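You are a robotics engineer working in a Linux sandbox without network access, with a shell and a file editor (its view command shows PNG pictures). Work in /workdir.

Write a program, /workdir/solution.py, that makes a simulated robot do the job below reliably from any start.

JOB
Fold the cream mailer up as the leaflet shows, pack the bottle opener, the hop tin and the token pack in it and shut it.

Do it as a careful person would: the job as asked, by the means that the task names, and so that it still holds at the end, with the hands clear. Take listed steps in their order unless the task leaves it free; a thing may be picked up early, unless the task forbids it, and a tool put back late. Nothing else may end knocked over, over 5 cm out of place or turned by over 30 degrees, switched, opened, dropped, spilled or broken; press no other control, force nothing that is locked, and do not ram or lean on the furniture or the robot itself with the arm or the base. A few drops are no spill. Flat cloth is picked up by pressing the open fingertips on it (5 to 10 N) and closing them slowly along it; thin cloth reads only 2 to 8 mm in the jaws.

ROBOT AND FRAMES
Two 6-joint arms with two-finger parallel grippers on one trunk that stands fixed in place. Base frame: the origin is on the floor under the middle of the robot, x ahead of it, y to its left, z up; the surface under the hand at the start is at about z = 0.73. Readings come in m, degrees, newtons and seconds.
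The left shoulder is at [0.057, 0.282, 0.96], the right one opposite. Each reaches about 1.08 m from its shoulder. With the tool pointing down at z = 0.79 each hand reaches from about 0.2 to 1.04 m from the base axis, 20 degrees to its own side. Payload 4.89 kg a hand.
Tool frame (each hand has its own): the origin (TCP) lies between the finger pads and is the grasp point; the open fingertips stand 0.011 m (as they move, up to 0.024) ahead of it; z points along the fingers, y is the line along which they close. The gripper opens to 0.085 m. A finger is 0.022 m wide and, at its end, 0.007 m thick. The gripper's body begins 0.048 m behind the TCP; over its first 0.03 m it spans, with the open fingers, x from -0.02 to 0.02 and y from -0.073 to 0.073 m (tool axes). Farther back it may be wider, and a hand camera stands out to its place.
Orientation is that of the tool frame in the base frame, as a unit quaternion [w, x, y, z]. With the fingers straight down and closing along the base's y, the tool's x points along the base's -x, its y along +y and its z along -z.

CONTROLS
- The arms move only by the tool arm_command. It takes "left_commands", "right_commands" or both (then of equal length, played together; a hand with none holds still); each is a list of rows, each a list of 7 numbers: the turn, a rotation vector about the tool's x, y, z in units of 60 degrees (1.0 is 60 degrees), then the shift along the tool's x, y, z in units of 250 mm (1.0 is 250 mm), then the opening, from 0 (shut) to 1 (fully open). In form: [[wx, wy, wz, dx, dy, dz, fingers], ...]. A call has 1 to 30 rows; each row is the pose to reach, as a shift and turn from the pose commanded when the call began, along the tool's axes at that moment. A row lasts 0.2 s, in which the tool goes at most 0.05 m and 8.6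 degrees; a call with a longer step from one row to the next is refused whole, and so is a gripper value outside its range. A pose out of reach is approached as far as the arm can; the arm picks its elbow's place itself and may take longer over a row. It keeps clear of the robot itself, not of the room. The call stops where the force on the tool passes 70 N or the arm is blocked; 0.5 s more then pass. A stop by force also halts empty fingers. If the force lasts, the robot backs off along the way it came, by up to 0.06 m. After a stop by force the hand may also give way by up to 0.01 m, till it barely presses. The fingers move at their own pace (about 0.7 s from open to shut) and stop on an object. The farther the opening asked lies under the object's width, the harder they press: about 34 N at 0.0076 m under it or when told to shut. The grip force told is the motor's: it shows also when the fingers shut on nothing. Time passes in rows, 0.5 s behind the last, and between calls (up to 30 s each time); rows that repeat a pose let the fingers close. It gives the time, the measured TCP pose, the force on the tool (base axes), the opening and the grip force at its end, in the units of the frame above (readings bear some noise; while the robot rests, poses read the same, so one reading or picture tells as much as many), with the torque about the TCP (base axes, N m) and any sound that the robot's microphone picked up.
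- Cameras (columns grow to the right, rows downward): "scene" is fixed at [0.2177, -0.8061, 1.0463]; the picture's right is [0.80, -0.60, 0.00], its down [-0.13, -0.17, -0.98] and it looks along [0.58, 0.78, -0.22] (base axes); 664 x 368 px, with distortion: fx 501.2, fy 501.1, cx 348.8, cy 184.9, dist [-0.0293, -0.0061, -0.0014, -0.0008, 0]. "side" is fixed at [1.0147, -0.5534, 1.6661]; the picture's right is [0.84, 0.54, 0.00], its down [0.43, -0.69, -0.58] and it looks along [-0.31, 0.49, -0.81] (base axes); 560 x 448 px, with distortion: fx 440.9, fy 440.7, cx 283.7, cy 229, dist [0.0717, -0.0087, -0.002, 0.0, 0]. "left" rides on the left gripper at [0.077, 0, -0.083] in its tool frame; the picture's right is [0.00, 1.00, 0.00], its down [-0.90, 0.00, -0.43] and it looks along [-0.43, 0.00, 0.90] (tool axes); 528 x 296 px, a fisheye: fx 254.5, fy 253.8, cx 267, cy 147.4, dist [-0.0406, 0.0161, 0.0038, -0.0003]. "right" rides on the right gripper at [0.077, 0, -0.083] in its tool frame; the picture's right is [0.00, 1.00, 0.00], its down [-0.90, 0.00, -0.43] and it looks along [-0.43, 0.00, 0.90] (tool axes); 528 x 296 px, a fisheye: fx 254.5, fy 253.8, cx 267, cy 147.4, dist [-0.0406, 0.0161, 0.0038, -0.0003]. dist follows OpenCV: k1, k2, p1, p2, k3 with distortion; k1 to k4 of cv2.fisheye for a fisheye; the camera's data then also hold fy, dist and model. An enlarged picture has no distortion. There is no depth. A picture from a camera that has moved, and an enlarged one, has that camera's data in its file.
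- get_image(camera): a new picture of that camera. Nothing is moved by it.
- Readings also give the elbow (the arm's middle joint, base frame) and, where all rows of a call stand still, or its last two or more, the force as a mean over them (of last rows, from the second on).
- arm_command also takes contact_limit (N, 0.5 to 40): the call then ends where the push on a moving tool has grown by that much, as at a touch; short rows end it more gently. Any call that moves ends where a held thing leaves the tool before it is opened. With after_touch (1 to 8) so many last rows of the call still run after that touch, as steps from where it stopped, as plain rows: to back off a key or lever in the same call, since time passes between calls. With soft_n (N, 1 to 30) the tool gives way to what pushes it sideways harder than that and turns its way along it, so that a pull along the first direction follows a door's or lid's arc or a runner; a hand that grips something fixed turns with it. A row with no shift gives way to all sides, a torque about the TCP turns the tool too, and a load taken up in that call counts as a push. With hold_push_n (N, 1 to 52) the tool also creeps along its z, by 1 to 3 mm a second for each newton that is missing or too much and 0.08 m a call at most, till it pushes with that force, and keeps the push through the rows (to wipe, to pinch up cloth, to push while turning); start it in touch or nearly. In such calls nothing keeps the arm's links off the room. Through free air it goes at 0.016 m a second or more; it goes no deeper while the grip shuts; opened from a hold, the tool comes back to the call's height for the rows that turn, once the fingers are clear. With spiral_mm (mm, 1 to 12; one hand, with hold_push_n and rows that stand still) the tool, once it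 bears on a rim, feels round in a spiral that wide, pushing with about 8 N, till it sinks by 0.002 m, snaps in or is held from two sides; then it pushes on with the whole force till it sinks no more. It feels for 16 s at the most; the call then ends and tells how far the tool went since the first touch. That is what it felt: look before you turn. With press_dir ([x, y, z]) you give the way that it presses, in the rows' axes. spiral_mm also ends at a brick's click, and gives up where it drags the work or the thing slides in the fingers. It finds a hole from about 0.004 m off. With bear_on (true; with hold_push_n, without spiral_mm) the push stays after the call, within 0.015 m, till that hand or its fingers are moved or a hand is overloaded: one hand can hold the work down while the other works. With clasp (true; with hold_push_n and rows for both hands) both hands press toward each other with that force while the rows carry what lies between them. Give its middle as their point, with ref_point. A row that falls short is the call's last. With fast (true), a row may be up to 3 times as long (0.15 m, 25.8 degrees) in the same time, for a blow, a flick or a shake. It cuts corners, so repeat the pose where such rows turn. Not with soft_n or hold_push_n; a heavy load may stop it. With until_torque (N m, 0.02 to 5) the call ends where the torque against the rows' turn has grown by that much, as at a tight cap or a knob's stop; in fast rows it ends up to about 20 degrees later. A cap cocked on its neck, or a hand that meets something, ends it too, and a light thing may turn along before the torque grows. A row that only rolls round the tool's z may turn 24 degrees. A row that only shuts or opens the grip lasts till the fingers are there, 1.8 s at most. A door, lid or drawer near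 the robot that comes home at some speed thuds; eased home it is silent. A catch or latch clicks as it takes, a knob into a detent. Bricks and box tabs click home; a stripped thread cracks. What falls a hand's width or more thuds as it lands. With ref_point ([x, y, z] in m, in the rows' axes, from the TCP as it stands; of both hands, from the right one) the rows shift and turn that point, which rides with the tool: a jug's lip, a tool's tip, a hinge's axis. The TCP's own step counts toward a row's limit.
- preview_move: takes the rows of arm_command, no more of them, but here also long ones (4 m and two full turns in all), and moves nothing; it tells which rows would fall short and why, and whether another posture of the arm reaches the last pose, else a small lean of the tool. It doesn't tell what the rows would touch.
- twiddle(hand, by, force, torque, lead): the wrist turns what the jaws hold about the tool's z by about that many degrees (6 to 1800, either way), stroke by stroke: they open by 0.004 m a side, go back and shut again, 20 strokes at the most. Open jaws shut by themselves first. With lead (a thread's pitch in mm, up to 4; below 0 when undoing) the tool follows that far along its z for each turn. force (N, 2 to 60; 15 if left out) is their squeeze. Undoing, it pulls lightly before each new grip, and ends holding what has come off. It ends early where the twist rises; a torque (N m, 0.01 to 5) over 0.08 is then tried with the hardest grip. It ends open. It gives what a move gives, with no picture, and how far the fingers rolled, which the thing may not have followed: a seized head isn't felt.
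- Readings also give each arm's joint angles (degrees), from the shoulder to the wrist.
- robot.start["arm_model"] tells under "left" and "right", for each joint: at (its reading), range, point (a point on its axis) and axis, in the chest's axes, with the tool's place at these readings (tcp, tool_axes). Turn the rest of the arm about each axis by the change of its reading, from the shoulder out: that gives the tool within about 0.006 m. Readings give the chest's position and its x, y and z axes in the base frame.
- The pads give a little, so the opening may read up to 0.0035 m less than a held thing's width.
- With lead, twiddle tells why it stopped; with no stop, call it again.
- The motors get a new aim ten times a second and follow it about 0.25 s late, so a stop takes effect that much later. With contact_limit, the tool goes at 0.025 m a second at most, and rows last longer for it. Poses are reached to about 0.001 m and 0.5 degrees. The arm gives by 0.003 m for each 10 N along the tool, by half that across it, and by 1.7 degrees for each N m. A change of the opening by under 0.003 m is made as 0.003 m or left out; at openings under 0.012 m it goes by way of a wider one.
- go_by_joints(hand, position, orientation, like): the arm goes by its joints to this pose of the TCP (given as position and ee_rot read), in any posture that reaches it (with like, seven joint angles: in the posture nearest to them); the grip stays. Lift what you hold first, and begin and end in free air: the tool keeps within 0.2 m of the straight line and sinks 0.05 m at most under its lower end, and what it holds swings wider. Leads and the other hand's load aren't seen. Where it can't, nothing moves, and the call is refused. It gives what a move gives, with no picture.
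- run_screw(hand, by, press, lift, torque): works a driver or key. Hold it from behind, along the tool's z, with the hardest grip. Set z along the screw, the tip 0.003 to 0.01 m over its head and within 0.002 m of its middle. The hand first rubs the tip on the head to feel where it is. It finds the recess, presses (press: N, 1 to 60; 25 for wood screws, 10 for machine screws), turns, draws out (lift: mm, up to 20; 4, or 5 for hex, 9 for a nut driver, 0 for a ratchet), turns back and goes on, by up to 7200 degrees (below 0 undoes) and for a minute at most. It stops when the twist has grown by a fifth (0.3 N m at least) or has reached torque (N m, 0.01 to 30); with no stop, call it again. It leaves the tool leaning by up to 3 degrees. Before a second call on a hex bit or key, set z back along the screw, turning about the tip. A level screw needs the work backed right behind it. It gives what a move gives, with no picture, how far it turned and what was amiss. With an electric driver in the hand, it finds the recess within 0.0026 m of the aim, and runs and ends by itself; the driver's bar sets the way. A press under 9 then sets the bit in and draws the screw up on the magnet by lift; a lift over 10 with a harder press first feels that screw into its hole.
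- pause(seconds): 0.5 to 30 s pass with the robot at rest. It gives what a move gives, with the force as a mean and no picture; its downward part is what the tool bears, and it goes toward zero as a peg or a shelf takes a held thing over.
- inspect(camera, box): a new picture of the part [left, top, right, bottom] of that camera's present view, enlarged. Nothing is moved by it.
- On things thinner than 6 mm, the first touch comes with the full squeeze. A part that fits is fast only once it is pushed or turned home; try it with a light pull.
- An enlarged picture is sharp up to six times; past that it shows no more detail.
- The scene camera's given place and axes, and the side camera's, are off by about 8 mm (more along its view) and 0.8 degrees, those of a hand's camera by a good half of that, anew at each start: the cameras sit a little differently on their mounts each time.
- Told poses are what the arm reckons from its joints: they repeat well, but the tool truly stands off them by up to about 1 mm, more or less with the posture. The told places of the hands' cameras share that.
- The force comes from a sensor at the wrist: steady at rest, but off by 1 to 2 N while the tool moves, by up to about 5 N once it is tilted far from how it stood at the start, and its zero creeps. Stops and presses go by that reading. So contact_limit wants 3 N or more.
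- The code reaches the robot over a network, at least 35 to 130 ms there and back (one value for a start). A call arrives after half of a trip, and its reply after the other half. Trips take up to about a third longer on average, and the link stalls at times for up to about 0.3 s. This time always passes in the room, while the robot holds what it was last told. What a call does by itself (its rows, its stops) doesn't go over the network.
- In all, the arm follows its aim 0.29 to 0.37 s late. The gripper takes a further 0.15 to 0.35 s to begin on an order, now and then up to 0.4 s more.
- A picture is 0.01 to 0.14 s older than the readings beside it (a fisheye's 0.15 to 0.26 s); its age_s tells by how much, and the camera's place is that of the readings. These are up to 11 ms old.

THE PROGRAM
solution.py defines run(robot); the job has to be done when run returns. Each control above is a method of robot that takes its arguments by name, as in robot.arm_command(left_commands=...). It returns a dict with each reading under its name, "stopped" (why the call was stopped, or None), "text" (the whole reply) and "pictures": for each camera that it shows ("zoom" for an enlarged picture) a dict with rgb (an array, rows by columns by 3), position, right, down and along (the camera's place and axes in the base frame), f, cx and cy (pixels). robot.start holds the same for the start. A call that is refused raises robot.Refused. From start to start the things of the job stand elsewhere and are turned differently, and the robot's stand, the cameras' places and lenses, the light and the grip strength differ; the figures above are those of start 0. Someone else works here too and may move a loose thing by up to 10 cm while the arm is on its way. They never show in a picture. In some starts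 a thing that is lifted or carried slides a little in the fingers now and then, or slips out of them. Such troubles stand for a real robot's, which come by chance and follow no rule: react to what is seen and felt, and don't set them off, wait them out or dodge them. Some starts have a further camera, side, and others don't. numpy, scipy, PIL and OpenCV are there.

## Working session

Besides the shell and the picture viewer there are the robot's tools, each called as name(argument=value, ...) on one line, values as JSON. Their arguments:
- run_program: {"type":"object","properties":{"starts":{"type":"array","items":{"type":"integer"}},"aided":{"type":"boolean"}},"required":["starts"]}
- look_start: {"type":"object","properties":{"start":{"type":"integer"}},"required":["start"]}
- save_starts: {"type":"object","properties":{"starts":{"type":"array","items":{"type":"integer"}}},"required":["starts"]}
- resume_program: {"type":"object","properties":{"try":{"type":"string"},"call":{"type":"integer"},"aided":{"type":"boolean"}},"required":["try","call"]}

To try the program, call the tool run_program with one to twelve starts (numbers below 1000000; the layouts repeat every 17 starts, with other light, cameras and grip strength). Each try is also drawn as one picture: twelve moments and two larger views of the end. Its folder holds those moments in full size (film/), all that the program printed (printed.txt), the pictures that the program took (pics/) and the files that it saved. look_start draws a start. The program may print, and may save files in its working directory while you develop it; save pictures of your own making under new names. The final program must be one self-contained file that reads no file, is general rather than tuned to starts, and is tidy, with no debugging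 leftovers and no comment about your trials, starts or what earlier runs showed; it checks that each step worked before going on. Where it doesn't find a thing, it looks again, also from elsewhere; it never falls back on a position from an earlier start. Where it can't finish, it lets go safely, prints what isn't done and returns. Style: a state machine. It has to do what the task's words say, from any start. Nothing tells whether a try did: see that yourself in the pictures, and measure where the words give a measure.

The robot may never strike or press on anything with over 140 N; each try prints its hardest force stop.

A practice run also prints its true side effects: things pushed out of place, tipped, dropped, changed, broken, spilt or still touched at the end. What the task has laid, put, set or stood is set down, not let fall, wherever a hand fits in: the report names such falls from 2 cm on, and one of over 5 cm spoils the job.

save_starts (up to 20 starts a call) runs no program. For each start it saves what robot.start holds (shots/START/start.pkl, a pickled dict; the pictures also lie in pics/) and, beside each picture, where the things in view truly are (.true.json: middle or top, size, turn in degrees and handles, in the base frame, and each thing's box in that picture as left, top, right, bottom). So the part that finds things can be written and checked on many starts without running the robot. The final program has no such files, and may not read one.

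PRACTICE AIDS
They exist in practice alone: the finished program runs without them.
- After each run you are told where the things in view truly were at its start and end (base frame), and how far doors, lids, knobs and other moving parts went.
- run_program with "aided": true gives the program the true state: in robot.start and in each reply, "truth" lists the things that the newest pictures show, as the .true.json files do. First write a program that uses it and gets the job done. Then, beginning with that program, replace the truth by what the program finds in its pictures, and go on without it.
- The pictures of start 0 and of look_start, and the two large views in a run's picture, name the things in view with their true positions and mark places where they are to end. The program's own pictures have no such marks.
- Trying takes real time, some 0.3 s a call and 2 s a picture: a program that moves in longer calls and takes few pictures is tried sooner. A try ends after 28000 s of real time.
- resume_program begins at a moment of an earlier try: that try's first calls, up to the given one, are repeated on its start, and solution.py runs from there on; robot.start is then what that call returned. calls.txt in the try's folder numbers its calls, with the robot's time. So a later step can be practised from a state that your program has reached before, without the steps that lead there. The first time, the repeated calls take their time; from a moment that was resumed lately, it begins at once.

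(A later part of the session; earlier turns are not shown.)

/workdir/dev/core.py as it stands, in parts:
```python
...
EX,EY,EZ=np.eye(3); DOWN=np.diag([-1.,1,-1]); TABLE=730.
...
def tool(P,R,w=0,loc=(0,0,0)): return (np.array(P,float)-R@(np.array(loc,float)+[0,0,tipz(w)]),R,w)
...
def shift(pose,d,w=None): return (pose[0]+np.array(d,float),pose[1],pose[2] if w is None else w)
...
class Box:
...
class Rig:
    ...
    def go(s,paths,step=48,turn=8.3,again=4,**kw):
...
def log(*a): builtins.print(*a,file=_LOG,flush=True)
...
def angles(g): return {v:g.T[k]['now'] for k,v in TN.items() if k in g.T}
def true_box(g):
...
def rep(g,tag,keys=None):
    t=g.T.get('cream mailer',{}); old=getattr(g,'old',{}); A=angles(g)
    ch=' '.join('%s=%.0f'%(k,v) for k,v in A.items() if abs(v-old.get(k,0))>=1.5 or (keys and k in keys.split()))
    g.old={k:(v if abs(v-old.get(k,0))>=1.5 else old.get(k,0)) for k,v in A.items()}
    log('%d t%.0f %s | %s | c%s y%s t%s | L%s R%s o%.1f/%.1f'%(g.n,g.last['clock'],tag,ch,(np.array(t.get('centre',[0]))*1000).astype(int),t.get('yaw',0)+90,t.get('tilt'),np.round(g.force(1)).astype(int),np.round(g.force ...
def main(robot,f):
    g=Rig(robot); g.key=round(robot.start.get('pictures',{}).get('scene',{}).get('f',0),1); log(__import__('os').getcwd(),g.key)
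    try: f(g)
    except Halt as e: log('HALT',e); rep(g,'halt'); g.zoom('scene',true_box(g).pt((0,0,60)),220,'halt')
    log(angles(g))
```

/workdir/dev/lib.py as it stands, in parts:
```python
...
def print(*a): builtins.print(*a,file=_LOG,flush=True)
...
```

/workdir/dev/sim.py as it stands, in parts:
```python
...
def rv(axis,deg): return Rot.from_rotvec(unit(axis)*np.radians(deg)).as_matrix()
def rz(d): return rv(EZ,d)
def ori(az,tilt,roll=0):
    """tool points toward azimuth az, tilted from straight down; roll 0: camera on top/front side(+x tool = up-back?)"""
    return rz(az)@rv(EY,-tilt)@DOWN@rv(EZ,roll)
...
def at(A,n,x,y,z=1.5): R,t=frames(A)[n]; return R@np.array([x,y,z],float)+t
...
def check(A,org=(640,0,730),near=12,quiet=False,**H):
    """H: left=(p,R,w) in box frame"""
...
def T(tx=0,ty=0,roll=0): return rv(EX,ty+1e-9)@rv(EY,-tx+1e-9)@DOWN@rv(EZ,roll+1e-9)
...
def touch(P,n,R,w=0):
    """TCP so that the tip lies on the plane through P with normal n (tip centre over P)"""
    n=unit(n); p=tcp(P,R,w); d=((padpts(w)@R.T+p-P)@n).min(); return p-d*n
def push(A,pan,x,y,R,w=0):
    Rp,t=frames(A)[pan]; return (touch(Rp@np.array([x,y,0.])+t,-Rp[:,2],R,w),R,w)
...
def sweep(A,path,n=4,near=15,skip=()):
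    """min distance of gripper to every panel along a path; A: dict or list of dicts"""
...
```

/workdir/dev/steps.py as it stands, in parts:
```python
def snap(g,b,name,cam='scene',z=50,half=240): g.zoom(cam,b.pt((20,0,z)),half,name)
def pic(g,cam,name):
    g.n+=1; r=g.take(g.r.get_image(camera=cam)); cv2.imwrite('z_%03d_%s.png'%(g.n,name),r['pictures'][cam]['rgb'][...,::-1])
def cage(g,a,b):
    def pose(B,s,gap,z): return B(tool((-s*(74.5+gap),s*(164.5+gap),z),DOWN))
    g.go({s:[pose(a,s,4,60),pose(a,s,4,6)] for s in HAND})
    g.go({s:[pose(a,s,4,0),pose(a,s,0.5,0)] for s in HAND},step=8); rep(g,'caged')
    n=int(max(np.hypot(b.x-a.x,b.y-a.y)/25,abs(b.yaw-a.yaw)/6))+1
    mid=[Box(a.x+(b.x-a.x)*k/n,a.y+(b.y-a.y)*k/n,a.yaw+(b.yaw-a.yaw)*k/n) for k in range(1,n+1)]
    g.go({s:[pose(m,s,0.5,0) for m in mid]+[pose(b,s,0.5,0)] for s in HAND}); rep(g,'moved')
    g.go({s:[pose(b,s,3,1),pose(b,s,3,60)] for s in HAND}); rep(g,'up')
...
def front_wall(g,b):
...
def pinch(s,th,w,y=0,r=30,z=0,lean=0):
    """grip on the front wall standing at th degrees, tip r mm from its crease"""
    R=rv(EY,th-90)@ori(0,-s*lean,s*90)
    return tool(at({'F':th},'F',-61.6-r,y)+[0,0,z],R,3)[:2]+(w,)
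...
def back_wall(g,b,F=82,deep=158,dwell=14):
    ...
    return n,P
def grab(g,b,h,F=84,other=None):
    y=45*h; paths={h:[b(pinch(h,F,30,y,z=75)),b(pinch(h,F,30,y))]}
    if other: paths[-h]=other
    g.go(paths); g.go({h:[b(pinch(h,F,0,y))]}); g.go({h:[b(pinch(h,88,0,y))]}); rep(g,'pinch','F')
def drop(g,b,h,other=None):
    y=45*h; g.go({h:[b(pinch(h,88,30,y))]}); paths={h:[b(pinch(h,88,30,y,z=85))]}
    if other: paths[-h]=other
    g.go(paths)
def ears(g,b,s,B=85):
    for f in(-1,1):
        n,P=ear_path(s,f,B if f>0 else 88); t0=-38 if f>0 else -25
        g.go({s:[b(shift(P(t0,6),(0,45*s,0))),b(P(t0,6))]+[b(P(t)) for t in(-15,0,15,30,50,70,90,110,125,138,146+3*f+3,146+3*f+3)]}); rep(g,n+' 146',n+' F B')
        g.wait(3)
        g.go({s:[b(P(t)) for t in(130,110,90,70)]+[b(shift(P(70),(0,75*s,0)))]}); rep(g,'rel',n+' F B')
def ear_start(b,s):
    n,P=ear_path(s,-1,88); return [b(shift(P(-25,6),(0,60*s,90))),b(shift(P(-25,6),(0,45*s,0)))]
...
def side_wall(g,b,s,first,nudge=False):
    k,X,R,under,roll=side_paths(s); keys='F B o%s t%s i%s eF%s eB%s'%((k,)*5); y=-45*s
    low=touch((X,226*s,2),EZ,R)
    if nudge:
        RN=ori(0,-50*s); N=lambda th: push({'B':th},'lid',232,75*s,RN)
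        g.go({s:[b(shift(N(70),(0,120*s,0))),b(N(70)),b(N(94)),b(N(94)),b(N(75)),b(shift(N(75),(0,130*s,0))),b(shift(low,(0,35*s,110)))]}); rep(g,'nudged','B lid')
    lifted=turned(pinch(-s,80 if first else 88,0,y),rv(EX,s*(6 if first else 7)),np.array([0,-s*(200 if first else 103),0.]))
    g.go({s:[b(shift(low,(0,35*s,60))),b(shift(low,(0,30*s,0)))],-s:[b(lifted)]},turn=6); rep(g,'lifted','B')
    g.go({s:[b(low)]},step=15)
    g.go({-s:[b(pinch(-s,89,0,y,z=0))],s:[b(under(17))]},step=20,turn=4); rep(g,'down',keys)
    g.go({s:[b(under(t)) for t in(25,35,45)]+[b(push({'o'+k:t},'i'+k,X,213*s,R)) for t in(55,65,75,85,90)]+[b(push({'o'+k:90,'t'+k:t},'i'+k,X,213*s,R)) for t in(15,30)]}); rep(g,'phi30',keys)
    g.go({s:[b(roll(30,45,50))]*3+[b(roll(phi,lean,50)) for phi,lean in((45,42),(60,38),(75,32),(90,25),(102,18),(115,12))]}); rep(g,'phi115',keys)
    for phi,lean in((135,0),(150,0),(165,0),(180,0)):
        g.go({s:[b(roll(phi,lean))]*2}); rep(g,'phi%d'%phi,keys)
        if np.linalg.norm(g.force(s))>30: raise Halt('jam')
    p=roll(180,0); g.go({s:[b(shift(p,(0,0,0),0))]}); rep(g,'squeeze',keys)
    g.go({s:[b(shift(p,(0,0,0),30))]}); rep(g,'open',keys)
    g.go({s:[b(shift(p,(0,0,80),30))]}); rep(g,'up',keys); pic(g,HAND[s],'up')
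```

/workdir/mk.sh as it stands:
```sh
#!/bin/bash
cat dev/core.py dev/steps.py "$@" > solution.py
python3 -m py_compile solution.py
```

```bash
cd /workdir; cat > dev/e19.py <<'E'
def job(g):
    v={456.1:0,501.2:1}.get(g.key,2)
    a=true_box(g); b=Box(490+92,60,0)
    cage(g,a,b); pic(g,'scene','caged'); b=true_box(g)
    front_wall(g,b); pic(g,'scene','F'); b=true_box(g)
    back_wall(g,b,82,(158,158,154)[v],(14,42,14)[v]); snap(g,b,'B'); b=true_box(g); log(b)
    grab(g,b,1,other=[b(tool((0,-260,130),ori(10,45)))]+ear_start(b,-1)); ears(g,b,-1,angles(g)['B'])
    drop(g,b,1,[b(tool((0,-230,150),ori(0,20)))]); snap(g,b,'earsR'); b=true_box(g)
    g.go({1:[b(tool((-60,200,150),ori(10,-45)))]})
    grab(g,b,-1,other=ear_start(b,1)); ears(g,b,1,angles(g)['B']); snap(g,b,'earsL'); b=true_box(g); log(b)
    side_wall(g,b,1,True,v==2); snap(g,b,'sideL')
    drop(g,b,-1); g.go({-1:[b(tool((-60,-200,150),ori(10,45)))]}); snap(g,b,'sideL'); b=true_box(g); log(b)
    grab(g,b,1,88); side_wall(g,b,-1,False); drop(g,b,1); snap(g,b,'sideR'); rep(g,'end')
def run(robot): main(robot,job)
E
sed -i "s/def grab(g,b,h,F=84,other=None):/def grab(g,b,h,F=82,other=None):/" dev/steps.py
./mk.sh dev/e19.py; cat > t.py <<'E'
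import sys; sys.path.insert(0,'dev')
from sim import *
RP=rz(12)@ori(0,58,90); X=268
low=touch((X-8,-62,2),EZ,RP)
for pitch in(0,3,5):
    Rb=rv(EX,-14)@rv(EY,pitch); c=np.array([0,200,0.]); h=np.array([-61.6,0,0])
    t=c-rv(EX,-14)@c+rv(EX,-14)@(h-rv(EY,pitch)@h)
    print('flap corners',Rb@[285,85,0]+t,Rb@[262,-88,0]+t)
    tb=lambda p:(Rb.T@(p[0]-t),Rb.T@p[1],p[2])
    sweep({'F':60},[tb(shift(low,(0,-100,5))),tb(low)],n=10)
onto=lambda P,s=22: tool(P,RP,0,(11,-7.5,-s))
under=lambda th: onto(at({'B':th-5,'lid':7},'flap',X-4,-88,0))
ts=[11,30,50,70,90,100]
sweep([{'B':t-5,'lid':7,'F':82} for t in ts],[under(t) for t in ts])
check({'B':6,'lid':7},(600,60,730),right=under(11)); check({'B':0},(600,60,730),right=low)
RN=ori(0,-50); N=lambda th: push({'B':th},'lid',232,75,RN)
check({'B':92,'F':88},(600,60,730),left=N(94),right=pinch(-1,88,0,-45))
E
python3 t.py
```

```text
flap corners [285.   88.4  27.8] [262.  -79.4  69.7]
  low -91 | cpl/wR 14.5@1.0
flap corners [284.5  84.   10.2] [261.6 -83.5  53.2]
  low -73 | cpl/wR 1.1@1.0, spr/lid 10.4@1.0, spr/flap 2.8@1.0
flap corners [283.7  81.1  -1.5] [260.8 -86.3  42.3]
  low -62 | drv/wR -0.9@1.0, spr/flap 0.4@1.0, fol/lid 6.8@1.0
  low 8 | pad/lid -1.5@4.2, pad/flap -1.5@4.8, fol/wR 1.4@3.5
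  r q[  4  74  41 102  33  74] low pad 8 arm 86 | pad/flap 0.5, fol/flap 1.7
  r q[  4  74  42 104  33  76] low pad 2 arm 80 | pad/lid 9.7, pad/flap -1.0, fol/lid 8.0, fol/flap 4.4
  l q[ -5  27 103 125  40  -8] low pad 167 arm 175 | pad/lid -1.5, pad/flap -1.1, pad/wL 0.7, fol/lid -0.7, fol/flap -0.4, fol/wL -0.7
  r q[ 31  36  99 137  91 -59] low pad 31 arm 175 | pad/F -1.5, fol/F 2.4
  HH 120 (pad-cam) AA 228 AG 137
```

```bash
cd /workdir; sed -i 's/RP=rz(12)@ori(0,58,90); X=268/RP=rz(18)@ori(0,58,90); X=268/; s/RN=ori(0,-50\*s)/RN=ori(-15,-50*s)/' dev/steps.py; ./mk.sh dev/e19.py
```

```text
(no output)
```

run_program(starts=[1,18,35], aided=true)

```text
start 1: the program ran to its end; ended at 154 s after 64 calls; force stops 0; side effects: gift front is still touched; gift left side is still touched; gift left inner is still touched; picture: runs/022_start1/film.png
truly, at the start (base frame, m): cream mailer middle [0.666, 0.11, 0.731], turned -88.0 degrees; bottle opener middle [0.716, 0.437, 0.739], turned 91.0 degrees; cream mailer inside top [0.67, 0.11, 0.733], turned -88.0 degrees; hop tin middle [0.805, 0.394, 0.739], turned -58.0 degrees; token pack middle [0.705, -0.196, 0.739], turned -145.0 degrees; cream mailer left inner wall middle [0.66, 0.314, 0.731], turned to 0.0 degrees (shut 90.0, open 0.0); cream mailer left wall top middle [0.661, 0.279, 0.731], turned to 0.0 degrees (shut 90.0, open 0.0); cream mailer right front ear middle [0.578, -0.02, 0.731], turned to -0.0 degrees (shut 90.0, open 0.0); cream mailer left outer wall middle [0.662, 0.245, 0.731], turned to 0.0 degrees (shut 90.0, open 0.0); cream mailer right wall top middle [0.671, -0.06, 0.731], turned to 0.0 degrees (shut 90.0, open 0.0); cream mailer left front ear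 middle [0.57, 0.234, 0.731], turned to -0.0 degrees (shut 90.0, open 0.0); cream mailer right inner wall middle [0.672, -0.095, 0.731], turned to 0.0 degrees (shut 90.0, open 0.0); cream mailer left back ear middle [0.754, 0.24, 0.731], turned to 0.0 degrees (shut 90.0, open 0.0); cream mailer right outer wall middle [0.67, -0.025, 0.731], turned to 0.0 degrees (shut 90.0, open 0.0); cream mailer front wall middle [0.573, 0.107, 0.731], turned to 0.0 degrees (shut 90.0, open 0.0); cream mailer left lid wing middle [0.848, 0.23, 0.731], turned to 0.0 degrees (shut 90.0, open 0.0)
truly, at the end (base frame, m): cream mailer middle [0.586, 0.064, 0.731], turned -91.0 degrees; bottle opener middle [0.716, 0.437, 0.739], turned 91.0 degrees; cream mailer inside top [0.59, 0.064, 0.733], turned -91.0 degrees; hop tin middle [0.805, 0.394, 0.739], turned -58.0 degrees; token pack middle [0.705, -0.196, 0.739], turned -145.0 degrees; cream mailer left inner wall middle [0.587, 0.143, 0.779], turned to 108.3 degrees (shut 90.0, open 0.0); cream mailer left wall top middle [0.588, 0.167, 0.798], turned to 26.4 degrees (shut 90.0, open 0.0); cream mailer left outer wall middle [0.588, 0.168, 0.763], turned to 89.3 degrees (shut 90.0, open 0.0); cream mailer left front ear middle [0.553, 0.165, 0.762], turned to 89.5 degrees (shut 90.0, open 0.0); cream mailer front wall middle [0.524, 0.066, 0.763], turned to 88.6 degrees (shut 90.0, open 0.0); cream mailer left back ear middle [0.631, 0.164, 0.768], turned to 89.3 degrees (shut 90.0, open 0.0); cream mailer right front ear middle [0.549, -0.038, 0.762], turned to 82.5 degrees (shut 90.0, open 0.0); cream mailer right outer wall middle [0.583, -0.071, 0.732], turned to 0.6 degrees (shut 90.0, open 0.0); cream mailer back wall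 middle [0.656, 0.063, 0.762], turned to 74.5 degrees (shut 90.0, open 0.0); cream mailer right back ear middle [0.627, -0.041, 0.768], turned to 79.9 degrees (shut 90.0, open 0.0); cream mailer left lid wing middle [0.682, 0.178, 0.851], turned to 0.6 degrees (shut 90.0, open 0.0)
truly, parts that move: cream mailer left inner wall turns from 90 (shut) to 0 (open) degrees: 0 at the start, 0 to 108.3 on the way, 108.3 at the end; cream mailer left wall top turns from 90 (shut) to 0 (open) degrees: 0 at the start, -0.4 to 38.8 on the way, 26.4 at the end; cream mailer right front ear turns from 90 (shut) to 0 (open) degrees: -0 at the start, -11.2 to 145 on the way, 82.5 at the end; cream mailer left outer wall turns from 90 (shut) to 0 (open) degrees: 0 at the start, -0.1 to 90.4 on the way, 89.3 at the end; cream mailer right wall top turns from 90 (shut) to 0 (open) degrees: 0 at the start, 0 to 1 on the way, 1 at the end; cream mailer left front ear turns from 90 (shut) to 0 (open) degrees: -0 at the start, -11.2 to 142.9 on the way, 89.5 at the end; cream mailer right inner wall turns from 90 (shut) to 0 (open) degrees: 0 at the start, 0 to 0.8 on the way, 0.8 at the end; cream mailer left back ear turns from 90 (shut) to 0 (open) degrees: 0 at the start, -30.7 to 148.1 on the way, 89.3 at the end

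start 18: the program ran to its end; ended at 219 s after 94 calls; force stops 0; side effects: none; picture: runs/022_start18/film.png
truly, at the start (base frame, m): cream mailer middle [0.666, 0.11, 0.731], turned -88.0 degrees; bottle opener middle [0.716, 0.437, 0.739], turned 91.0 degrees; cream mailer inside top [0.67, 0.11, 0.733], turned -88.0 degrees; hop tin middle [0.805, 0.394, 0.739], turned -58.0 degrees; token pack middle [0.705, -0.196, 0.739], turned -145.0 degrees; cream mailer right inner wall middle [0.672, -0.095, 0.731], turned to 0.0 degrees (shut 90.0, open 0.0); cream mailer right wall top middle [0.671, -0.06, 0.731], turned to 0.0 degrees (shut 90.0, open 0.0); cream mailer right outer wall middle [0.67, -0.025, 0.731], turned to 0.0 degrees (shut 90.0, open 0.0); cream mailer right front ear middle [0.578, -0.02, 0.731], turned to -0.0 degrees (shut 90.0, open 0.0); cream mailer right back ear middle [0.761, -0.015, 0.731], turned to 0.0 degrees (shut 90.0, open 0.0); cream mailer right lid wing middle [0.855, 0.0, 0.731], turned to 0.0 degrees (shut 90.0, open 0.0); cream mailer front wall middle [0.573, 0.107, 0.731], turned to 0.0 degrees (shut 90.0, open 0.0); cream mailer back wall middle [0.759, 0.112, 0.731], turned to -0.0 degrees (shut 90.0, open 0.0); cream mailer left inner wall middle [0.66, 0.314, 0.731], turned to 0.0 degrees (shut 90.0, open 0.0); cream mailer left wall top middle [0.661, 0.279, 0.731], turned to 0.0 degrees (shut 90.0, open 0.0); cream mailer lid middle [0.85, 0.115, 0.731], turned to -0.0 degrees (shut 90.0, open 0.0)
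truly, at the end (base frame, m): cream mailer middle [0.586, 0.062, 0.731], turned -91.0 degrees; bottle opener middle [0.716, 0.437, 0.739], turned 91.0 degrees; cream mailer inside top [0.59, 0.062, 0.733], turned -91.0 degrees; hop tin middle [0.805, 0.394, 0.739], turned -58.0 degrees; token pack middle [0.705, -0.196, 0.739], turned -145.0 degrees; cream mailer right inner wall middle [0.583, -0.056, 0.804], turned to 57.3 degrees (shut 90.0, open 0.0); cream mailer right wall top middle [0.583, -0.082, 0.783], turned to 38.6 degrees (shut 90.0, open 0.0); cream mailer right lid wing middle [0.661, -0.055, 0.854], turned to 0.1 degrees (shut 90.0, open 0.0); cream mailer right front ear middle [0.546, -0.041, 0.764], turned to 81.8 degrees (shut 90.0, open 0.0); cream mailer right back ear middle [0.622, -0.043, 0.765], turned to 81.6 degrees (shut 90.0, open 0.0); cream mailer right outer wall middle [0.583, -0.062, 0.756], turned to 49.7 degrees (shut 90.0, open 0.0); cream mailer front wall middle [0.521, 0.064, 0.763], turned to 84.0 degrees (shut 90.0, open 0.0); cream mailer left inner wall middle [0.589, 0.183, 0.804], turned to 66.1 degrees (shut 90.0, open 0.0); cream mailer left front ear middle [0.551, 0.166, 0.764], turned to 83.0 degrees (shut 90.0, open 0.0); cream mailer lid middle [0.663, 0.06, 0.853], turned to 0.2 degrees (shut 90.0, open 0.0); cream mailer left wall top middle [0.589, 0.207, 0.783], turned to 29.7 degrees (shut 90.0, open 0.0)
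truly, parts that move: cream mailer right inner wall turns from 90 (shut) to 0 (open) degrees: 0 at the start, 0 to 110.5 on the way, 57.3 at the end; cream mailer right wall top turns from 90 (shut) to 0 (open) degrees: 0 at the start, 0 to 72.2 on the way, 38.6 at the end; cream mailer right outer wall turns from 90 (shut) to 0 (open) degrees: 0 at the start, 0 to 90.4 on the way, 49.7 at the end; cream mailer right front ear turns from 90 (shut) to 0 (open) degrees: -0 at the start, -11.7 to 143.2 on the way, 81.8 at the end; cream mailer right back ear turns from 90 (shut) to 0 (open) degrees: 0 at the start, -27.9 to 144.4 on the way, 81.6 at the end; cream mailer right lid wing turns from 90 (shut) to 0 (open) degrees: 0 at the start, 0 to 0.1 on the way, 0.1 at the end; cream mailer front wall turns from 90 (shut) to 0 (open) degrees: 0 at the start, 0 to 140.5 on the way, 84 at the end; cream mailer back wall turns from 90 (shut) to 0 (open) degrees: -0 at the start, -0.4 to 148 on the way, 81.4 at the end

start 35: the program ran to its end; ended at 225 s after 95 calls; force stops 0; side effects: none; picture: runs/022_start35/film.png
truly, at the start (base frame, m): cream mailer middle [0.666, 0.11, 0.731], turned -88.0 degrees; bottle opener middle [0.716, 0.437, 0.739], turned 91.0 degrees; cream mailer inside top [0.67, 0.11, 0.733], turned -88.0 degrees; hop tin middle [0.805, 0.394, 0.739], turned -58.0 degrees; token pack middle [0.705, -0.196, 0.739], turned -145.0 degrees; cream mailer left inner wall middle [0.66, 0.314, 0.731], turned to 0.0 degrees (shut 90.0, open 0.0); cream mailer right front ear middle [0.578, -0.02, 0.731], turned to -0.0 degrees (shut 90.0, open 0.0); cream mailer right inner wall middle [0.672, -0.095, 0.731], turned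 to 0.0 degrees (shut 90.0, open 0.0); cream mailer left wall top middle [0.661, 0.279, 0.731], turned to 0.0 degrees (shut 90.0, open 0.0); cream mailer right wall top middle [0.671, -0.06, 0.731], turned to 0.0 degrees (shut 90.0, open 0.0); cream mailer right outer wall middle [0.67, -0.025, 0.731], turned to 0.0 degrees (shut 90.0, open 0.0); cream mailer left outer wall middle [0.662, 0.245, 0.731], turned to 0.0 degrees (shut 90.0, open 0.0); cream mailer left front ear middle [0.57, 0.234, 0.731], turned to -0.0 degrees (shut 90.0, open 0.0); cream mailer front wall middle [0.573, 0.107, 0.731], turned to 0.0 degrees (shut 90.0, open 0.0); cream mailer right back ear middle [0.761, -0.015, 0.731], turned to 0.0 degrees (shut 90.0, open 0.0); cream mailer left back ear middle [0.754, 0.24, 0.731], turned to 0.0 degrees (shut 90.0, open 0.0)
truly, at the end (base frame, m): cream mailer middle [0.59, 0.062, 0.731], turned -90.0 degrees; bottle opener middle [0.716, 0.437, 0.739], turned 91.0 degrees; cream mailer inside top [0.594, 0.062, 0.733], turned -90.0 degrees; hop tin middle [0.805, 0.394, 0.739], turned -58.0 degrees; token pack middle [0.705, -0.196, 0.739], turned -145.0 degrees; cream mailer right inner wall middle [0.59, -0.054, 0.801], turned to 61.5 degrees (shut 90.0, open 0.0); cream mailer right wall top middle [0.589, -0.081, 0.784], turned to 41.5 degrees (shut 90.0, open 0.0); cream mailer right lid wing middle [0.666, -0.054, 0.855], turned to 0.1 degrees (shut 90.0, open 0.0); cream mailer right front ear middle [0.552, -0.04, 0.764], turned to 84.8 degrees (shut 90.0, open 0.0); cream mailer right outer wall middle [0.59, -0.061, 0.756], turned to 50.3 degrees (shut 90.0, open 0.0); cream mailer right back ear middle [0.628, -0.042, 0.765],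 turned to 81.3 degrees (shut 90.0, open 0.0); cream mailer front wall middle [0.525, 0.062, 0.763], turned to 84.1 degrees (shut 90.0, open 0.0); cream mailer left inner wall middle [0.59, 0.181, 0.802], turned to 66.8 degrees (shut 90.0, open 0.0); cream mailer left front ear middle [0.553, 0.166, 0.764], turned to 82.4 degrees (shut 90.0, open 0.0); cream mailer lid middle [0.666, 0.062, 0.854], turned to 0.2 degrees (shut 90.0, open 0.0); cream mailer left wall top middle [0.591, 0.207, 0.783], turned to 32.0 degrees (shut 90.0, open 0.0)
truly, parts that move: cream mailer left inner wall turns from 90 (shut) to 0 (open) degrees: 0 at the start, 0 to 122.1 on the way, 66.8 at the end; cream mailer right front ear turns from 90 (shut) to 0 (open) degrees: -0 at the start, -12 to 146.7 on the way, 84.8 at the end; cream mailer right inner wall turns from 90 (shut) to 0 (open) degrees: 0 at the start, 0 to 110.6 on the way, 61.5 at the end; cream mailer left wall top turns from 90 (shut) to 0 (open) degrees: 0 at the start, -0.8 to 60.7 on the way, 32 at the end; cream mailer right wall top turns from 90 (shut) to 0 (open) degrees: 0 at the start, 0 to 77.2 on the way, 41.5 at the end; cream mailer right outer wall turns from 90 (shut) to 0 (open) degrees: 0 at the start, 0 to 90.4 on the way, 50.3 at the end; cream mailer left outer wall turns from 90 (shut) to 0 (open) degrees: 0 at the start, 0 to 90.4 on the way, 49.3 at the end; cream mailer left front ear turns from 90 (shut) to 0 (open) degrees: -0 at the start, -12 to 144.2 on the way, 82.4 at the end
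```

```bash
cd /workdir; for d in $(ls -d runs/022*); do echo == $d; tail -n +7 $d/log.txt; head -1 $d/log.txt; done
```

```text
== runs/022_start1
9 t16 F146 | F=140 eFL=-9 eFR=-9 | c[588  60 731] y-1.0 t0 | L[ 0  0 21] R[-7 -3  4] o0.0/0.0
10 t29 dwell | F=140 eFL=-11 eFR=-11 | c[588  60 731] y-1.0 t0 | L[ 0  0 20] R[-5 -2  4] o0.0/0.0
11 t31 rel | F=83 eFL=-1 eFR=-1 | c[588  60 731] y-1.0 t0 | L[-1 -1 23] R[ 0 -2  1] o0.0/0.0
12 t32 free | F=83 | c[587  60 732] y-1.0 t0 | L[-1  0  0] R[ 0 -1  0] o0.0/0.0
15 t37 pinch | F=82 | c[588  60 732] y-1.0 t0 | L[0 0 0] R[-1  0  1] o2.7/0.0
16 t39 lifted | F=65 B=-0 oL=2 tL=3 | c[588  66 778] y-1.0 t14 | L[-2 -1  0] R[-1  0  2] o2.7/0.0
17 t41 under |  | c[587  66 778] y-1.0 t14 | L[-2 -1  0] R[-2 -1  1] o2.7/0.0
18 t42 down | F=82 B=1 | c[588  61 739] y0.0 t5 | L[-1  0  0] R[-1 -1  0] o3.2/0.0
20 t48 open | F=82 B=1 tL=1 | c[588  61 737] y0.0 t5 | L[-2  0  0] R[-2  0  1] o0.0/0.0
22 t53 B90 | B=86 lid=10 flap=0 | c[589  62 731] y0.0 t0 | L[-2  1 19] R[1 0 2] o0.0/0.0
27 t64 slid | B=124 lid=1 oL=-0 tL=-0 | c[588  62 732] y0.0 t0 | L[-5 -2 22] R[ 1 -1  3] o0.0/0.0
28 t66 deep | B=142 eBL=-10 eBR=-10 | c[584  62 731] y-1.0 t0 | L[-4 -1 22] R[ 5  0 19] o0.0/0.0
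29 t81 dwell | B=149 eBL=-31 eBR=-31 | c[584  62 731] y-1.0 t0 | L[-4 -1 22] R[ 2  0 12] o0.0/0.0
30 t83 rel | B=88 lid=1 eBL=-14 eBR=-14 | c[584  62 732] y-1.0 t0 | L[-5 -1 23] R[-1  0  0] o0.0/0.0
Box(584.1,62.6,-1.0)
35 t92 pinch | F=87 B=86 | c[585  62 731] y-1.0 t0 | L[0 0 0] R[ 1 -2  0] o2.7/0.0
36 t95 eFR 146 | F=87 B=84 eFR=145 | c[585  63 731] y-1.0 t0 | L[-1  1  1] R[ 0 -2 -1] o2.7/0.0
38 t101 rel | F=87 B=83 eFR=83 | c[585  62 731] y-1.0 t0 | L[0 0 2] R[0 0 0] o2.7/0.0
39 t105 eBR 146 | F=87 B=79 eBR=141 | c[586  63 732] y-1.0 t0 | L[1 0 1] R[-1 -2  1] o3.2/0.0
41 t110 rel | F=87 B=76 eBR=80 | c[585  62 732] y-1.0 t0 | L[0 1 2] R[-1  0  0] o2.7/0.0
48 t123 pinch | F=88 | c[585  63 732] y-1.0 t0 | L[-3  0  0] R[0 0 0] o0.0/2.7
49 t126 eFL 146 | F=88 B=77 eFL=143 | c[585  63 732] y-1.0 t0 | L[-1  1  0] R[ 0 -1  0] o0.0/2.7
51 t132 rel | F=88 B=77 eFL=81 | c[585  63 732] y-1.0 t0 | L[-2 -1  0] R[ 0 -1  0] o0.0/2.7
52 t136 eBL 146 | F=88 B=73 eBL=148 | c[586  62 732] y-1.0 t0 | L[-3  0  0] R[1 0 0] o0.0/3.2
54 t141 rel | F=88 B=72 eBL=84 | c[585  63 732] y-1.0 t0 | L[-3 -1  0] R[ 0 -1  0] o0.0/2.7
Box(585.2,62.9,-1.0)
56 t143 lifted | F=76 B=73 oR=4 | c[584  63 749] y-1.0 t7 | L[-1  0  0] R[ 0  0 -1] o0.0/2.7
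58 t145 down | F=89 B=73 eFL=81 eBL=84 oL=10 tL=6 iL=5 oR=1 | c[585  64 732] y-1.0 t0 | L[-2  1  0] R[ 0 -1  0] o0.0/3.2
59 t148 phi30 | F=89 B=73 eFL=90 eBL=92 oL=90 tL=16 iL=13 | c[585  63 732] y-1.0 t0 | L[-1  2  0] R[-1 -2  0] o0.0/3.2
60 t151 phi115 | F=89 B=74 eFL=90 eBL=94 oL=90 tL=39 iL=77 | c[586  63 731] y-1.0 t0 | L[0 0 4] R[ 0 -1  2] o50.4/3.2
61 t152 phi135 | F=89 B=74 eFL=90 eBL=91 oL=90 tL=31 iL=97 | c[586  64 731] y-1.0 t0 | L[-2 -2 12] R[ 2  2 -2] o40.8/3.2
62 t153 phi150 | F=89 B=74 eFL=90 eBL=89 oL=89 tL=27 iL=106 | c[586  64 731] y-1.0 t0 | L[-5 -6 24] R[ 2  2 -2] o38.0/3.2
63 t154 phi165 | F=89 B=74 eFL=90 eBL=89 oL=89 tL=26 iL=108 | c[586  64 731] y-1.0 t0 | L[ -4 -16  27] R[ 2  6 -2] o36.9/3.2
HALT jam
63 t154 halt |  | c[586  64 731] y-1.0 t0 | L[ -4 -16  27] R[ 2  6 -2] o36.9/3.2
{'F': 88.6, 'B': 74.4, 'lid': 0.6, 'flap': 0.2, 'eFL': 89.5, 'eBL': 89.3, 'oL': 89.3, 'tL': 26.4, 'iL': 108.3, 'wL': 0.6, 'eFR': 82.5, 'eBR': 79.9, 'oR': 0.6, 'tR': 1.0, 'iR': 0.8, 'wR': 0.0}
/workdir/runs/022_start1 456.1
== runs/022_start18
9 t16 F146 | F=140 eFL=-10 eFR=-10 | c[589  60 731] y-1.0 t0 | L[ 1 -1 21] R[-7  3  5] o0.0/0.0
10 t29 dwell | F=140 eFL=-12 eFR=-12 | c[589  60 731] y-1.0 t0 | L[ 2 -1 21] R[-5  1  4] o0.0/0.0
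11 t30 rel | F=84 eFL=-1 eFR=-1 | c[589  60 731] y-1.0 t0 | L[ 2  1 21] R[0 2 0] o0.0/0.0
12 t32 free | F=84 | c[589  60 732] y-1.0 t0 | L[0 0 0] R[0 1 0] o0.0/0.0
15 t37 pinch | F=82 | c[589  60 732] y-1.0 t0 | L[0 0 0] R[-2  2  0] o3.0/0.0
16 t38 lifted | F=66 B=-0 oL=2 tL=3 iL=3 | c[588  66 778] y-1.0 t14 | L[0 1 0] R[-2  2  0] o3.0/0.0
17 t40 under |  | c[588  66 778] y-1.0 t14 | L[1 0 0] R[-1  2  0] o3.0/0.0
18 t42 down | F=82 B=1 tL=1 | c[588  60 738] y-1.0 t5 | L[0 1 0] R[-1  2 -1] o3.3/0.0
20 t47 open | F=82 B=1 | c[589  62 737] y0.0 t5 | L[1 0 1] R[-1  2 -1] o0.0/0.0
22 t52 B90 | B=86 lid=10 flap=0 | c[589  62 731] y0.0 t0 | L[-3  1 20] R[0 3 1] o0.0/0.0
27 t62 slid | B=122 lid=1 oL=-0 tL=-0 | c[589  62 732] y0.0 t0 | L[-3 -3 24] R[1 0 2] o0.0/0.0
28 t64 deep | B=142 eBL=-9 eBR=-9 | c[585  62 731] y-1.0 t0 | L[-2 -1 22] R[ 4 -1 18] o0.0/0.0
29 t78 dwell | B=148 eBL=-28 eBR=-28 | c[585  62 731] y-1.0 t0 | L[-2 -1 22] R[ 1  0 12] o0.0/0.0
30 t93 dwell | B=148 eBL=-28 | c[585  62 731] y-1.0 t0 | L[-2 -1 22] R[ 2  0 11] o0.0/0.0
31 t108 dwell | B=148 eBL=-28 | c[585  62 731] y-1.0 t0 | L[-2 -1 22] R[ 2  0 11] o0.0/0.0
32 t109 rel | B=88 lid=1 eBL=-13 eBR=-13 | c[585  62 732] y-1.0 t0 | L[-2 -1 23] R[-1  0  0] o0.0/0.0
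Box(585.0,62.7,-1.0)
37 t118 pinch | F=88 B=86 | c[585  63 732] y-1.0 t0 | L[-1  0  0] R[0 3 1] o3.0/0.0
38 t121 eFR 146 | F=88 B=84 eFR=143 | c[585  63 732] y-1.0 t0 | L[-1  0 -1] R[-1  1  1] o3.0/0.0
40 t126 rel | F=88 B=84 eFR=82 | c[585  63 732] y-1.0 t0 | L[0 0 0] R[-1  2  0] o3.0/0.0
41 t130 eBR 146 | F=88 B=78 eBR=144 | c[585  63 732] y-1.0 t0 | L[0 0 0] R[-1  1  0] o3.3/0.0
43 t136 rel | F=88 B=76 eBR=82 | c[585  63 732] y-1.0 t0 | L[0 0 0] R[0 3 0] o3.0/0.0
50 t149 pinch | F=88 | c[585  62 731] y-1.0 t0 | L[2 3 1] R[0 0 0] o0.0/3.0
51 t152 eFL 146 | F=88 B=77 eFL=145 | c[585  62 732] y-1.0 t0 | L[3 2 1] R[ 0 -1  0] o0.0/3.0
53 t158 rel | F=88 B=77 eFL=83 iL=1 | c[585  62 732] y-1.0 t0 | L[2 1 0] R[0 0 0] o0.0/3.0
54 t162 eBL 146 | F=88 B=76 eBL=147 | c[586  61 732] y-2.0 t0 | L[2 2 1] R[ 1 -1  0] o0.0/3.3
56 t167 rel | F=88 B=75 eBL=84 | c[586  62 732] y-1.0 t0 | L[2 2 1] R[1 0 0] o0.0/3.0
Box(585.6,62.4,-1.3)
58 t169 lifted | F=76 B=75 oR=4 | c[585  61 748] y-1.0 t7 | L[2 1 1] R[1 0 0] o0.0/3.0
60 t172 down | F=89 B=75 eFL=83 eBL=84 oL=10 tL=6 iL=5 oR=1 | c[586  62 732] y-2.0 t0 | L[2 2 0] R[ 1 -1  1] o0.0/3.3
61 t174 phi30 | F=89 B=75 eFL=90 eBL=91 oL=90 tL=16 iL=13 | c[586  61 732] y-2.0 t0 | L[2 3 1] R[ 0 -2  1] o0.0/3.0
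62 t177 phi115 | F=89 B=76 eFL=90 eBL=95 oL=90 tL=48 iL=69 | c[586  62 732] y-2.0 t0 | L[ 2 -1  3] R[ 1  0 -1] o50.7/3.3
63 t178 phi135 | F=89 B=76 eFL=90 eBL=91 oL=90 tL=42 iL=92 | c[586  62 731] y-2.0 t0 | L[ 0 -1  6] R[ 2  0 -1] o39.2/3.0
64 t179 phi150 | F=89 B=77 eFL=90 eBL=89 oL=89 tL=38 iL=103 | c[586  62 732] y-2.0 t0 | L[ 1 -5 11] R[ 2  1 -1] o34.4/3.0
65 t181 phi165 | F=89 B=77 eFL=90 eBL=89 oL=89 tL=37 iL=111 | c[586  63 732] y-1.0 t0 | L[  0 -11  13] R[ 1  6 -2] o30.3/3.0
66 t182 phi180 | F=89 B=78 eFL=90 eBL=89 oL=90 tL=40 iL=115 | c[587  65 732] y-1.0 t0 | L[ -1 -14  11] R[ 3 10 -2] o25.9/3.0
67 t184 squeeze | F=89 B=79 eFL=90 eBL=90 oL=90 tL=45 iL=116 | c[587  65 732] y-1.0 t0 | L[-1 -8  7] R[ 3 10 -2] o21.5/3.3
68 t186 open | F=89 B=80 eFL=90 eBL=89 oL=89 tL=47 iL=110 | c[586  62 732] y-1.0 t0 | L[ 1 -2  2] R[ 0  2 -1] o30.7/3.3
69 t187 up | F=89 B=80 eFL=86 eBL=84 oL=50 tL=30 iL=66 | c[586  62 732] y-1.0 t0 | L[0 0 0] R[0 0 0] o30.3/3.0
Box(586.4,61.8,-1.4)
78 t198 pinch | F=88 | c[586  62 732] y-1.0 t0 | L[1 0 0] R[0 2 0] o3.0/0.0
79 t200 lifted | B=80 | c[586  63 744] y-1.0 t7 | L[1 0 0] R[0 1 0] o3.0/0.0
81 t202 down | F=89 B=80 eFR=81 eBR=81 oR=10 tR=6 iR=6 | c[587  62 732] y-1.0 t0 | L[0 2 0] R[0 1 0] o3.0/0.0
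82 t205 phi30 | F=89 B=80 eFR=90 eBR=90 oR=90 tR=17 iR=13 | c[587  63 732] y-1.0 t0 | L[-1  2 -1] R[ 0 -2  1] o3.0/0.0
83 t208 phi115 | F=89 B=80 eFR=90 eBR=95 oR=90 tR=72 iR=42 | c[587  62 731] y-1.0 t0 | L[ 2 -1 -1] R[0 1 3] o3.0/48.5
84 t209 phi135 | F=89 B=81 eFR=90 eBR=93 oR=90 tR=70 iR=63 | c[587  62 732] y-1.0 t0 | L[1 0 0] R[0 0 2] o3.0/38.9
85 t211 phi150 | F=89 B=81 eFR=90 eBR=91 oR=89 tR=69 iR=79 | c[587  62 732] y-1.0 t0 | L[ 0  0 -1] R[0 0 3] o3.0/31.1
86 t212 phi165 | F=89 B=81 eFR=90 eBR=90 oR=89 tR=70 iR=93 | c[587  62 731] y-1.0 t0 | L[0 0 0] R[0 1 3] o3.0/21.5
87 t213 phi180 | F=89 B=81 eFR=90 eBR=90 oR=90 tR=70 iR=106 | c[587  61 732] y-1.0 t0 | L[ 0 -2  0] R[-1  3  0] o3.0/12.6
88 t214 squeeze | F=89 B=81 eFR=90 eBR=90 oR=90 tR=70 iR=110 | c[587  62 732] y-1.0 t0 | L[1 0 0] R[ 0 -1  0] o3.0/9.2
89 t215 open | F=89 B=81 eFR=90 eBR=89 oR=89 tR=64 iR=99 | c[587  62 732] y-1.0 t0 | L[ 0 -2 -1] R[0 1 1] o3.0/30.3
90 t216 up | F=89 B=81 eFR=86 eBR=82 oR=50 tR=39 iR=57 | c[587  62 732] y-1.0 t0 | L[1 0 0] R[ 0  0 -1] o3.0/30.3
94 t219 end | F=84 eFL=83 eFR=82 | c[586  62 731] y-1.0 t0 | L[1 0 0] R[0 1 0] o30.0/30.3
{'F': 84.0, 'B': 81.4, 'lid': 0.2, 'flap': 0.2, 'eFL': 83.0, 'eBL': 83.4, 'oL': 49.0, 'tL': 29.7, 'iL': 66.1, 'wL': 0.6, 'eFR': 81.8, 'eBR': 81.6, 'oR': 49.7, 'tR': 38.6, 'iR': 57.3, 'wR': 0.1}
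/workdir/runs/022_start18 501.2
== runs/022_start35
9 t16 F146 | F=140 eFL=-10 eFR=-10 | c[588  60 731] y0.0 t0 | L[ 0  2 22] R[-10   2   4] o0.0/0.0
10 t29 dwell | F=141 eFL=-12 eFR=-12 | c[588  60 731] y0.0 t0 | L[ 1  1 22] R[-8  1  4] o0.0/0.0
11 t31 rel | F=84 eFL=-0 eFR=-0 | c[588  60 731] y0.0 t0 | L[ 0  0 22] R[-1  1  1] o0.0/0.0
12 t32 free | F=84 | c[588  60 732] y0.0 t0 | L[-1  1  0] R[-1  1  2] o0.0/0.0
15 t38 pinch | F=82 | c[589  60 732] y-1.0 t0 | L[-1  0  0] R[-1 -1  0] o2.8/0.0
16 t39 lifted | F=65 B=-0 oL=2 tL=3 iL=2 | c[588  66 778] y-1.0 t14 | L[ 0 -1  0] R[-1  0  0] o2.8/0.0
17 t41 under |  | c[588  66 779] y-1.0 t14 | L[ 0 -1  0] R[-2 -1  0] o2.8/0.0
18 t42 down | F=82 B=1 | c[588  60 739] y0.0 t5 | L[0 0 0] R[ 0 -1 -1] o3.2/0.0
20 t48 open | F=82 B=1 tL=1 | c[589  61 737] y0.0 t5 | L[-1  0  1] R[ 0 -1  0] o0.0/0.0
22 t53 B90 | B=86 lid=10 flap=0 | c[589  61 731] y1.0 t0 | L[-1  2 19] R[ 0  0 -1] o0.0/0.0
27 t64 slid | B=123 lid=1 oL=-0 tL=-1 | c[589  61 732] y0.0 t0 | L[-4 -2 23] R[2 0 2] o0.0/0.0
28 t66 deep | B=142 eBL=-10 eBR=-10 | c[587  61 731] y0.0 t0 | L[-4 -1 23] R[ 7 -2 19] o0.0/0.0
29 t80 dwell | B=150 eBL=-37 eBR=-37 | c[587  61 731] y0.0 t0 | L[-4 -1 23] R[ 3 -1  9] o0.0/0.0
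30 t95 dwell | B=151 eBL=-42 eBR=-42 | c[586  61 731] y0.0 t0 | L[-3 -1 23] R[ 2 -1  8] o0.0/0.0
31 t110 dwell | B=152 eBL=-43 | c[586  61 731] y0.0 t0 | L[-3 -1 23] R[ 2 -1  8] o0.0/0.0
32 t112 rel | B=91 lid=1 eBL=-22 eBR=-22 | c[586  61 732] y0.0 t0 | L[-4  0 23] R[-1  0  0] o0.0/0.0
Box(586.1,61.9,-0.3)
37 t120 pinch | F=88 B=88 | c[587  62 732] y0.0 t0 | L[-1  1  1] R[-2  1  1] o2.8/0.0
38 t124 eFR 146 | F=88 B=87 eFR=147 | c[587  62 732] y0.0 t0 | L[-1  0  0] R[ 0 -1  0] o2.8/0.0
40 t130 rel | F=88 B=87 eFR=85 | c[588  62 732] y0.0 t0 | L[-1  0  0] R[-2  1  1] o2.8/0.0
41 t134 eBR 146 | F=88 B=83 eBR=143 | c[588  63 732] y0.0 t0 | L[0 2 0] R[-2  0  1] o3.2/0.0
43 t139 rel | F=88 B=80 eBR=80 | c[588  62 732] y0.0 t0 | L[-1  0  0] R[-1  1  1] o2.8/0.0
50 t152 pinch | F=88 | c[588  62 732] y0.0 t0 | L[-1  1  2] R[-1  0  4] o0.0/2.8
51 t155 eFL 146 | F=88 B=81 eFL=144 | c[588  62 732] y0.0 t0 | L[1 3 0] R[-2 -1  0] o0.0/2.8
53 t161 rel | F=88 B=81 eFL=82 | c[588  62 732] y0.0 t0 | L[0 1 1] R[-1  0  0] o0.0/2.8
54 t165 eBL 146 | F=88 B=79 eBL=147 | c[589  61 732] y-1.0 t0 | L[-1  2  1] R[0 0 0] o0.0/3.2
56 t170 rel | F=88 B=77 eBL=84 | c[588  62 732] y0.0 t0 | L[0 1 1] R[-1  0  0] o0.0/2.8
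Box(588.3,61.8,-0.5)
58 t172 lifted | F=77 B=77 oR=4 | c[588  60 749] y-1.0 t7 | L[0 2 1] R[-2  1  0] o0.0/2.8
60 t175 down | F=89 B=77 eFL=82 eBL=84 oL=10 tL=5 iL=5 oR=1 | c[589  61 732] y-1.0 t0 | L[0 2 0] R[-1 -1  0] o0.0/2.8
61 t178 phi30 | F=89 B=77 eFL=90 eBL=91 oL=90 tL=16 iL=13 | c[589  61 732] y-1.0 t0 | L[0 5 1] R[-1 -2  0] o0.0/2.8
62 t180 phi115 | F=89 B=79 eFL=90 eBL=96 oL=90 tL=61 iL=55 | c[589  61 732] y-1.0 t0 | L[0 0 4] R[ 0  0 -1] o50.4/2.8
63 t181 phi135 | F=89 B=79 eFL=90 eBL=91 oL=89 tL=58 iL=78 | c[589  61 732] y-1.0 t0 | L[0 0 3] R[ 0  1 -1] o38.8/2.8
64 t182 phi150 | F=89 B=79 eFL=90 eBL=90 oL=89 tL=54 iL=95 | c[589  62 731] y-1.0 t0 | L[0 0 6] R[ 0 -1 -1] o30.0/2.8
65 t185 phi165 | F=89 B=80 eFL=90 eBL=89 oL=89 tL=52 iL=109 | c[589  62 732] y-1.0 t0 | L[ 0 -2  5] R[ 0  1 -1] o22.4/2.8
66 t186 phi180 | F=89 B=81 eFL=90 eBL=90 oL=90 tL=56 iL=119 | c[589  62 732] y0.0 t0 | L[-1 -2  0] R[0 3 0] o12.4/2.8
67 t188 squeeze | F=89 B=82 eFL=90 eBL=90 oL=90 tL=57 iL=122 | c[589  62 732] y0.0 t0 | L[ 0 -1  0] R[-1  1  0] o9.2/2.8
68 t189 open | F=89 B=82 eFL=90 eBL=90 oL=90 tL=53 iL=111 | c[589  62 731] y0.0 t0 | L[ 0 -1  1] R[-1  2  0] o30.0/2.8
69 t190 up | F=89 B=82 eFL=86 eBL=84 oL=50 tL=32 iL=67 | c[589  62 732] y0.0 t0 | L[-1  0  0] R[-2  1  0] o30.0/2.8
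Box(588.6,61.4,-0.5)
78 t202 pinch | F=88 | c[590  62 732] y0.0 t0 | L[0 0 1] R[-2  1  1] o2.8/0.0
79 t204 lifted | B=82 | c[590  63 744] y-1.0 t7 | L[-1  0  0] R[-2  0  1] o2.8/0.0
81 t206 down | F=89 B=82 eFR=85 eBR=80 oR=10 tR=6 iR=5 | c[590  63 732] y0.0 t0 | L[-1  1  2] R[-2  0  0] o2.8/0.0
82 t209 phi30 | F=89 B=82 eFR=90 eBR=90 oR=90 tR=16 iR=13 | c[590  63 732] y0.0 t0 | L[-1  3  1] R[-2 -3  2] o2.8/0.0
83 t211 phi115 | F=89 B=82 eFR=90 eBR=90 oR=90 tR=58 iR=59 | c[590  62 732] y0.0 t0 | L[0 0 0] R[-1  0  3] o3.2/50.0
84 t213 phi135 | F=89 B=82 eFR=90 eBR=89 oR=89 tR=69 iR=67 | c[590  62 732] y0.0 t0 | L[0 0 0] R[-1  0  0] o2.8/38.4
85 t214 phi150 | F=89 B=82 eFR=90 eBR=90 oR=89 tR=75 iR=76 | c[590  62 732] y0.0 t0 | L[0 2 0] R[-1 -1  2] o2.8/29.2
86 t216 phi165 | F=89 B=82 eFR=90 eBR=90 oR=89 tR=77 iR=89 | c[590  62 732] y0.0 t0 | L[0 2 0] R[-1 -1  0] o2.8/19.6
  stop: stopped in row 2 (right hand): the held thing left the tool; the commanded pose is now the measured one
88 t218 phi180 | F=89 B=82 eFR=90 eBR=90 oR=90 tR=69 iR=109 | c[590  61 732] y0.0 t0 | L[-1 -2  1] R[-1  2  0] o2.8/10.8
89 t220 squeeze | F=89 B=82 eFR=90 eBR=90 oR=90 tR=70 iR=111 | c[590  61 732] y0.0 t0 | L[ 0 -3  2] R[-2  4  0] o2.8/9.2
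90 t221 open | F=89 B=82 eFR=90 eBR=89 oR=89 tR=67 iR=100 | c[590  62 732] y0.0 t0 | L[0 0 0] R[-1  2  1] o2.8/30.0
91 t222 up | F=89 B=82 eFR=86 eBR=81 oR=50 tR=42 iR=62 | c[590  62 732] y0.0 t0 | L[0 1 1] R[-1  0  0] o2.8/30.0
95 t225 end | F=84 eFL=82 | c[590  62 731] y0.0 t0 | L[0 0 0] R[-1  0  0] o30.0/30.0
{'F': 84.1, 'B': 81.8, 'lid': 0.2, 'flap': 0.3, 'eFL': 82.4, 'eBL': 83.5, 'oL': 49.3, 'tL': 32.0, 'iL': 66.8, 'wL': 0.7, 'eFR': 84.8, 'eBR': 81.3, 'oR': 50.3, 'tR': 41.5, 'iR': 61.5, 'wR': 0.1}
/workdir/runs/022_start35 501.2
```

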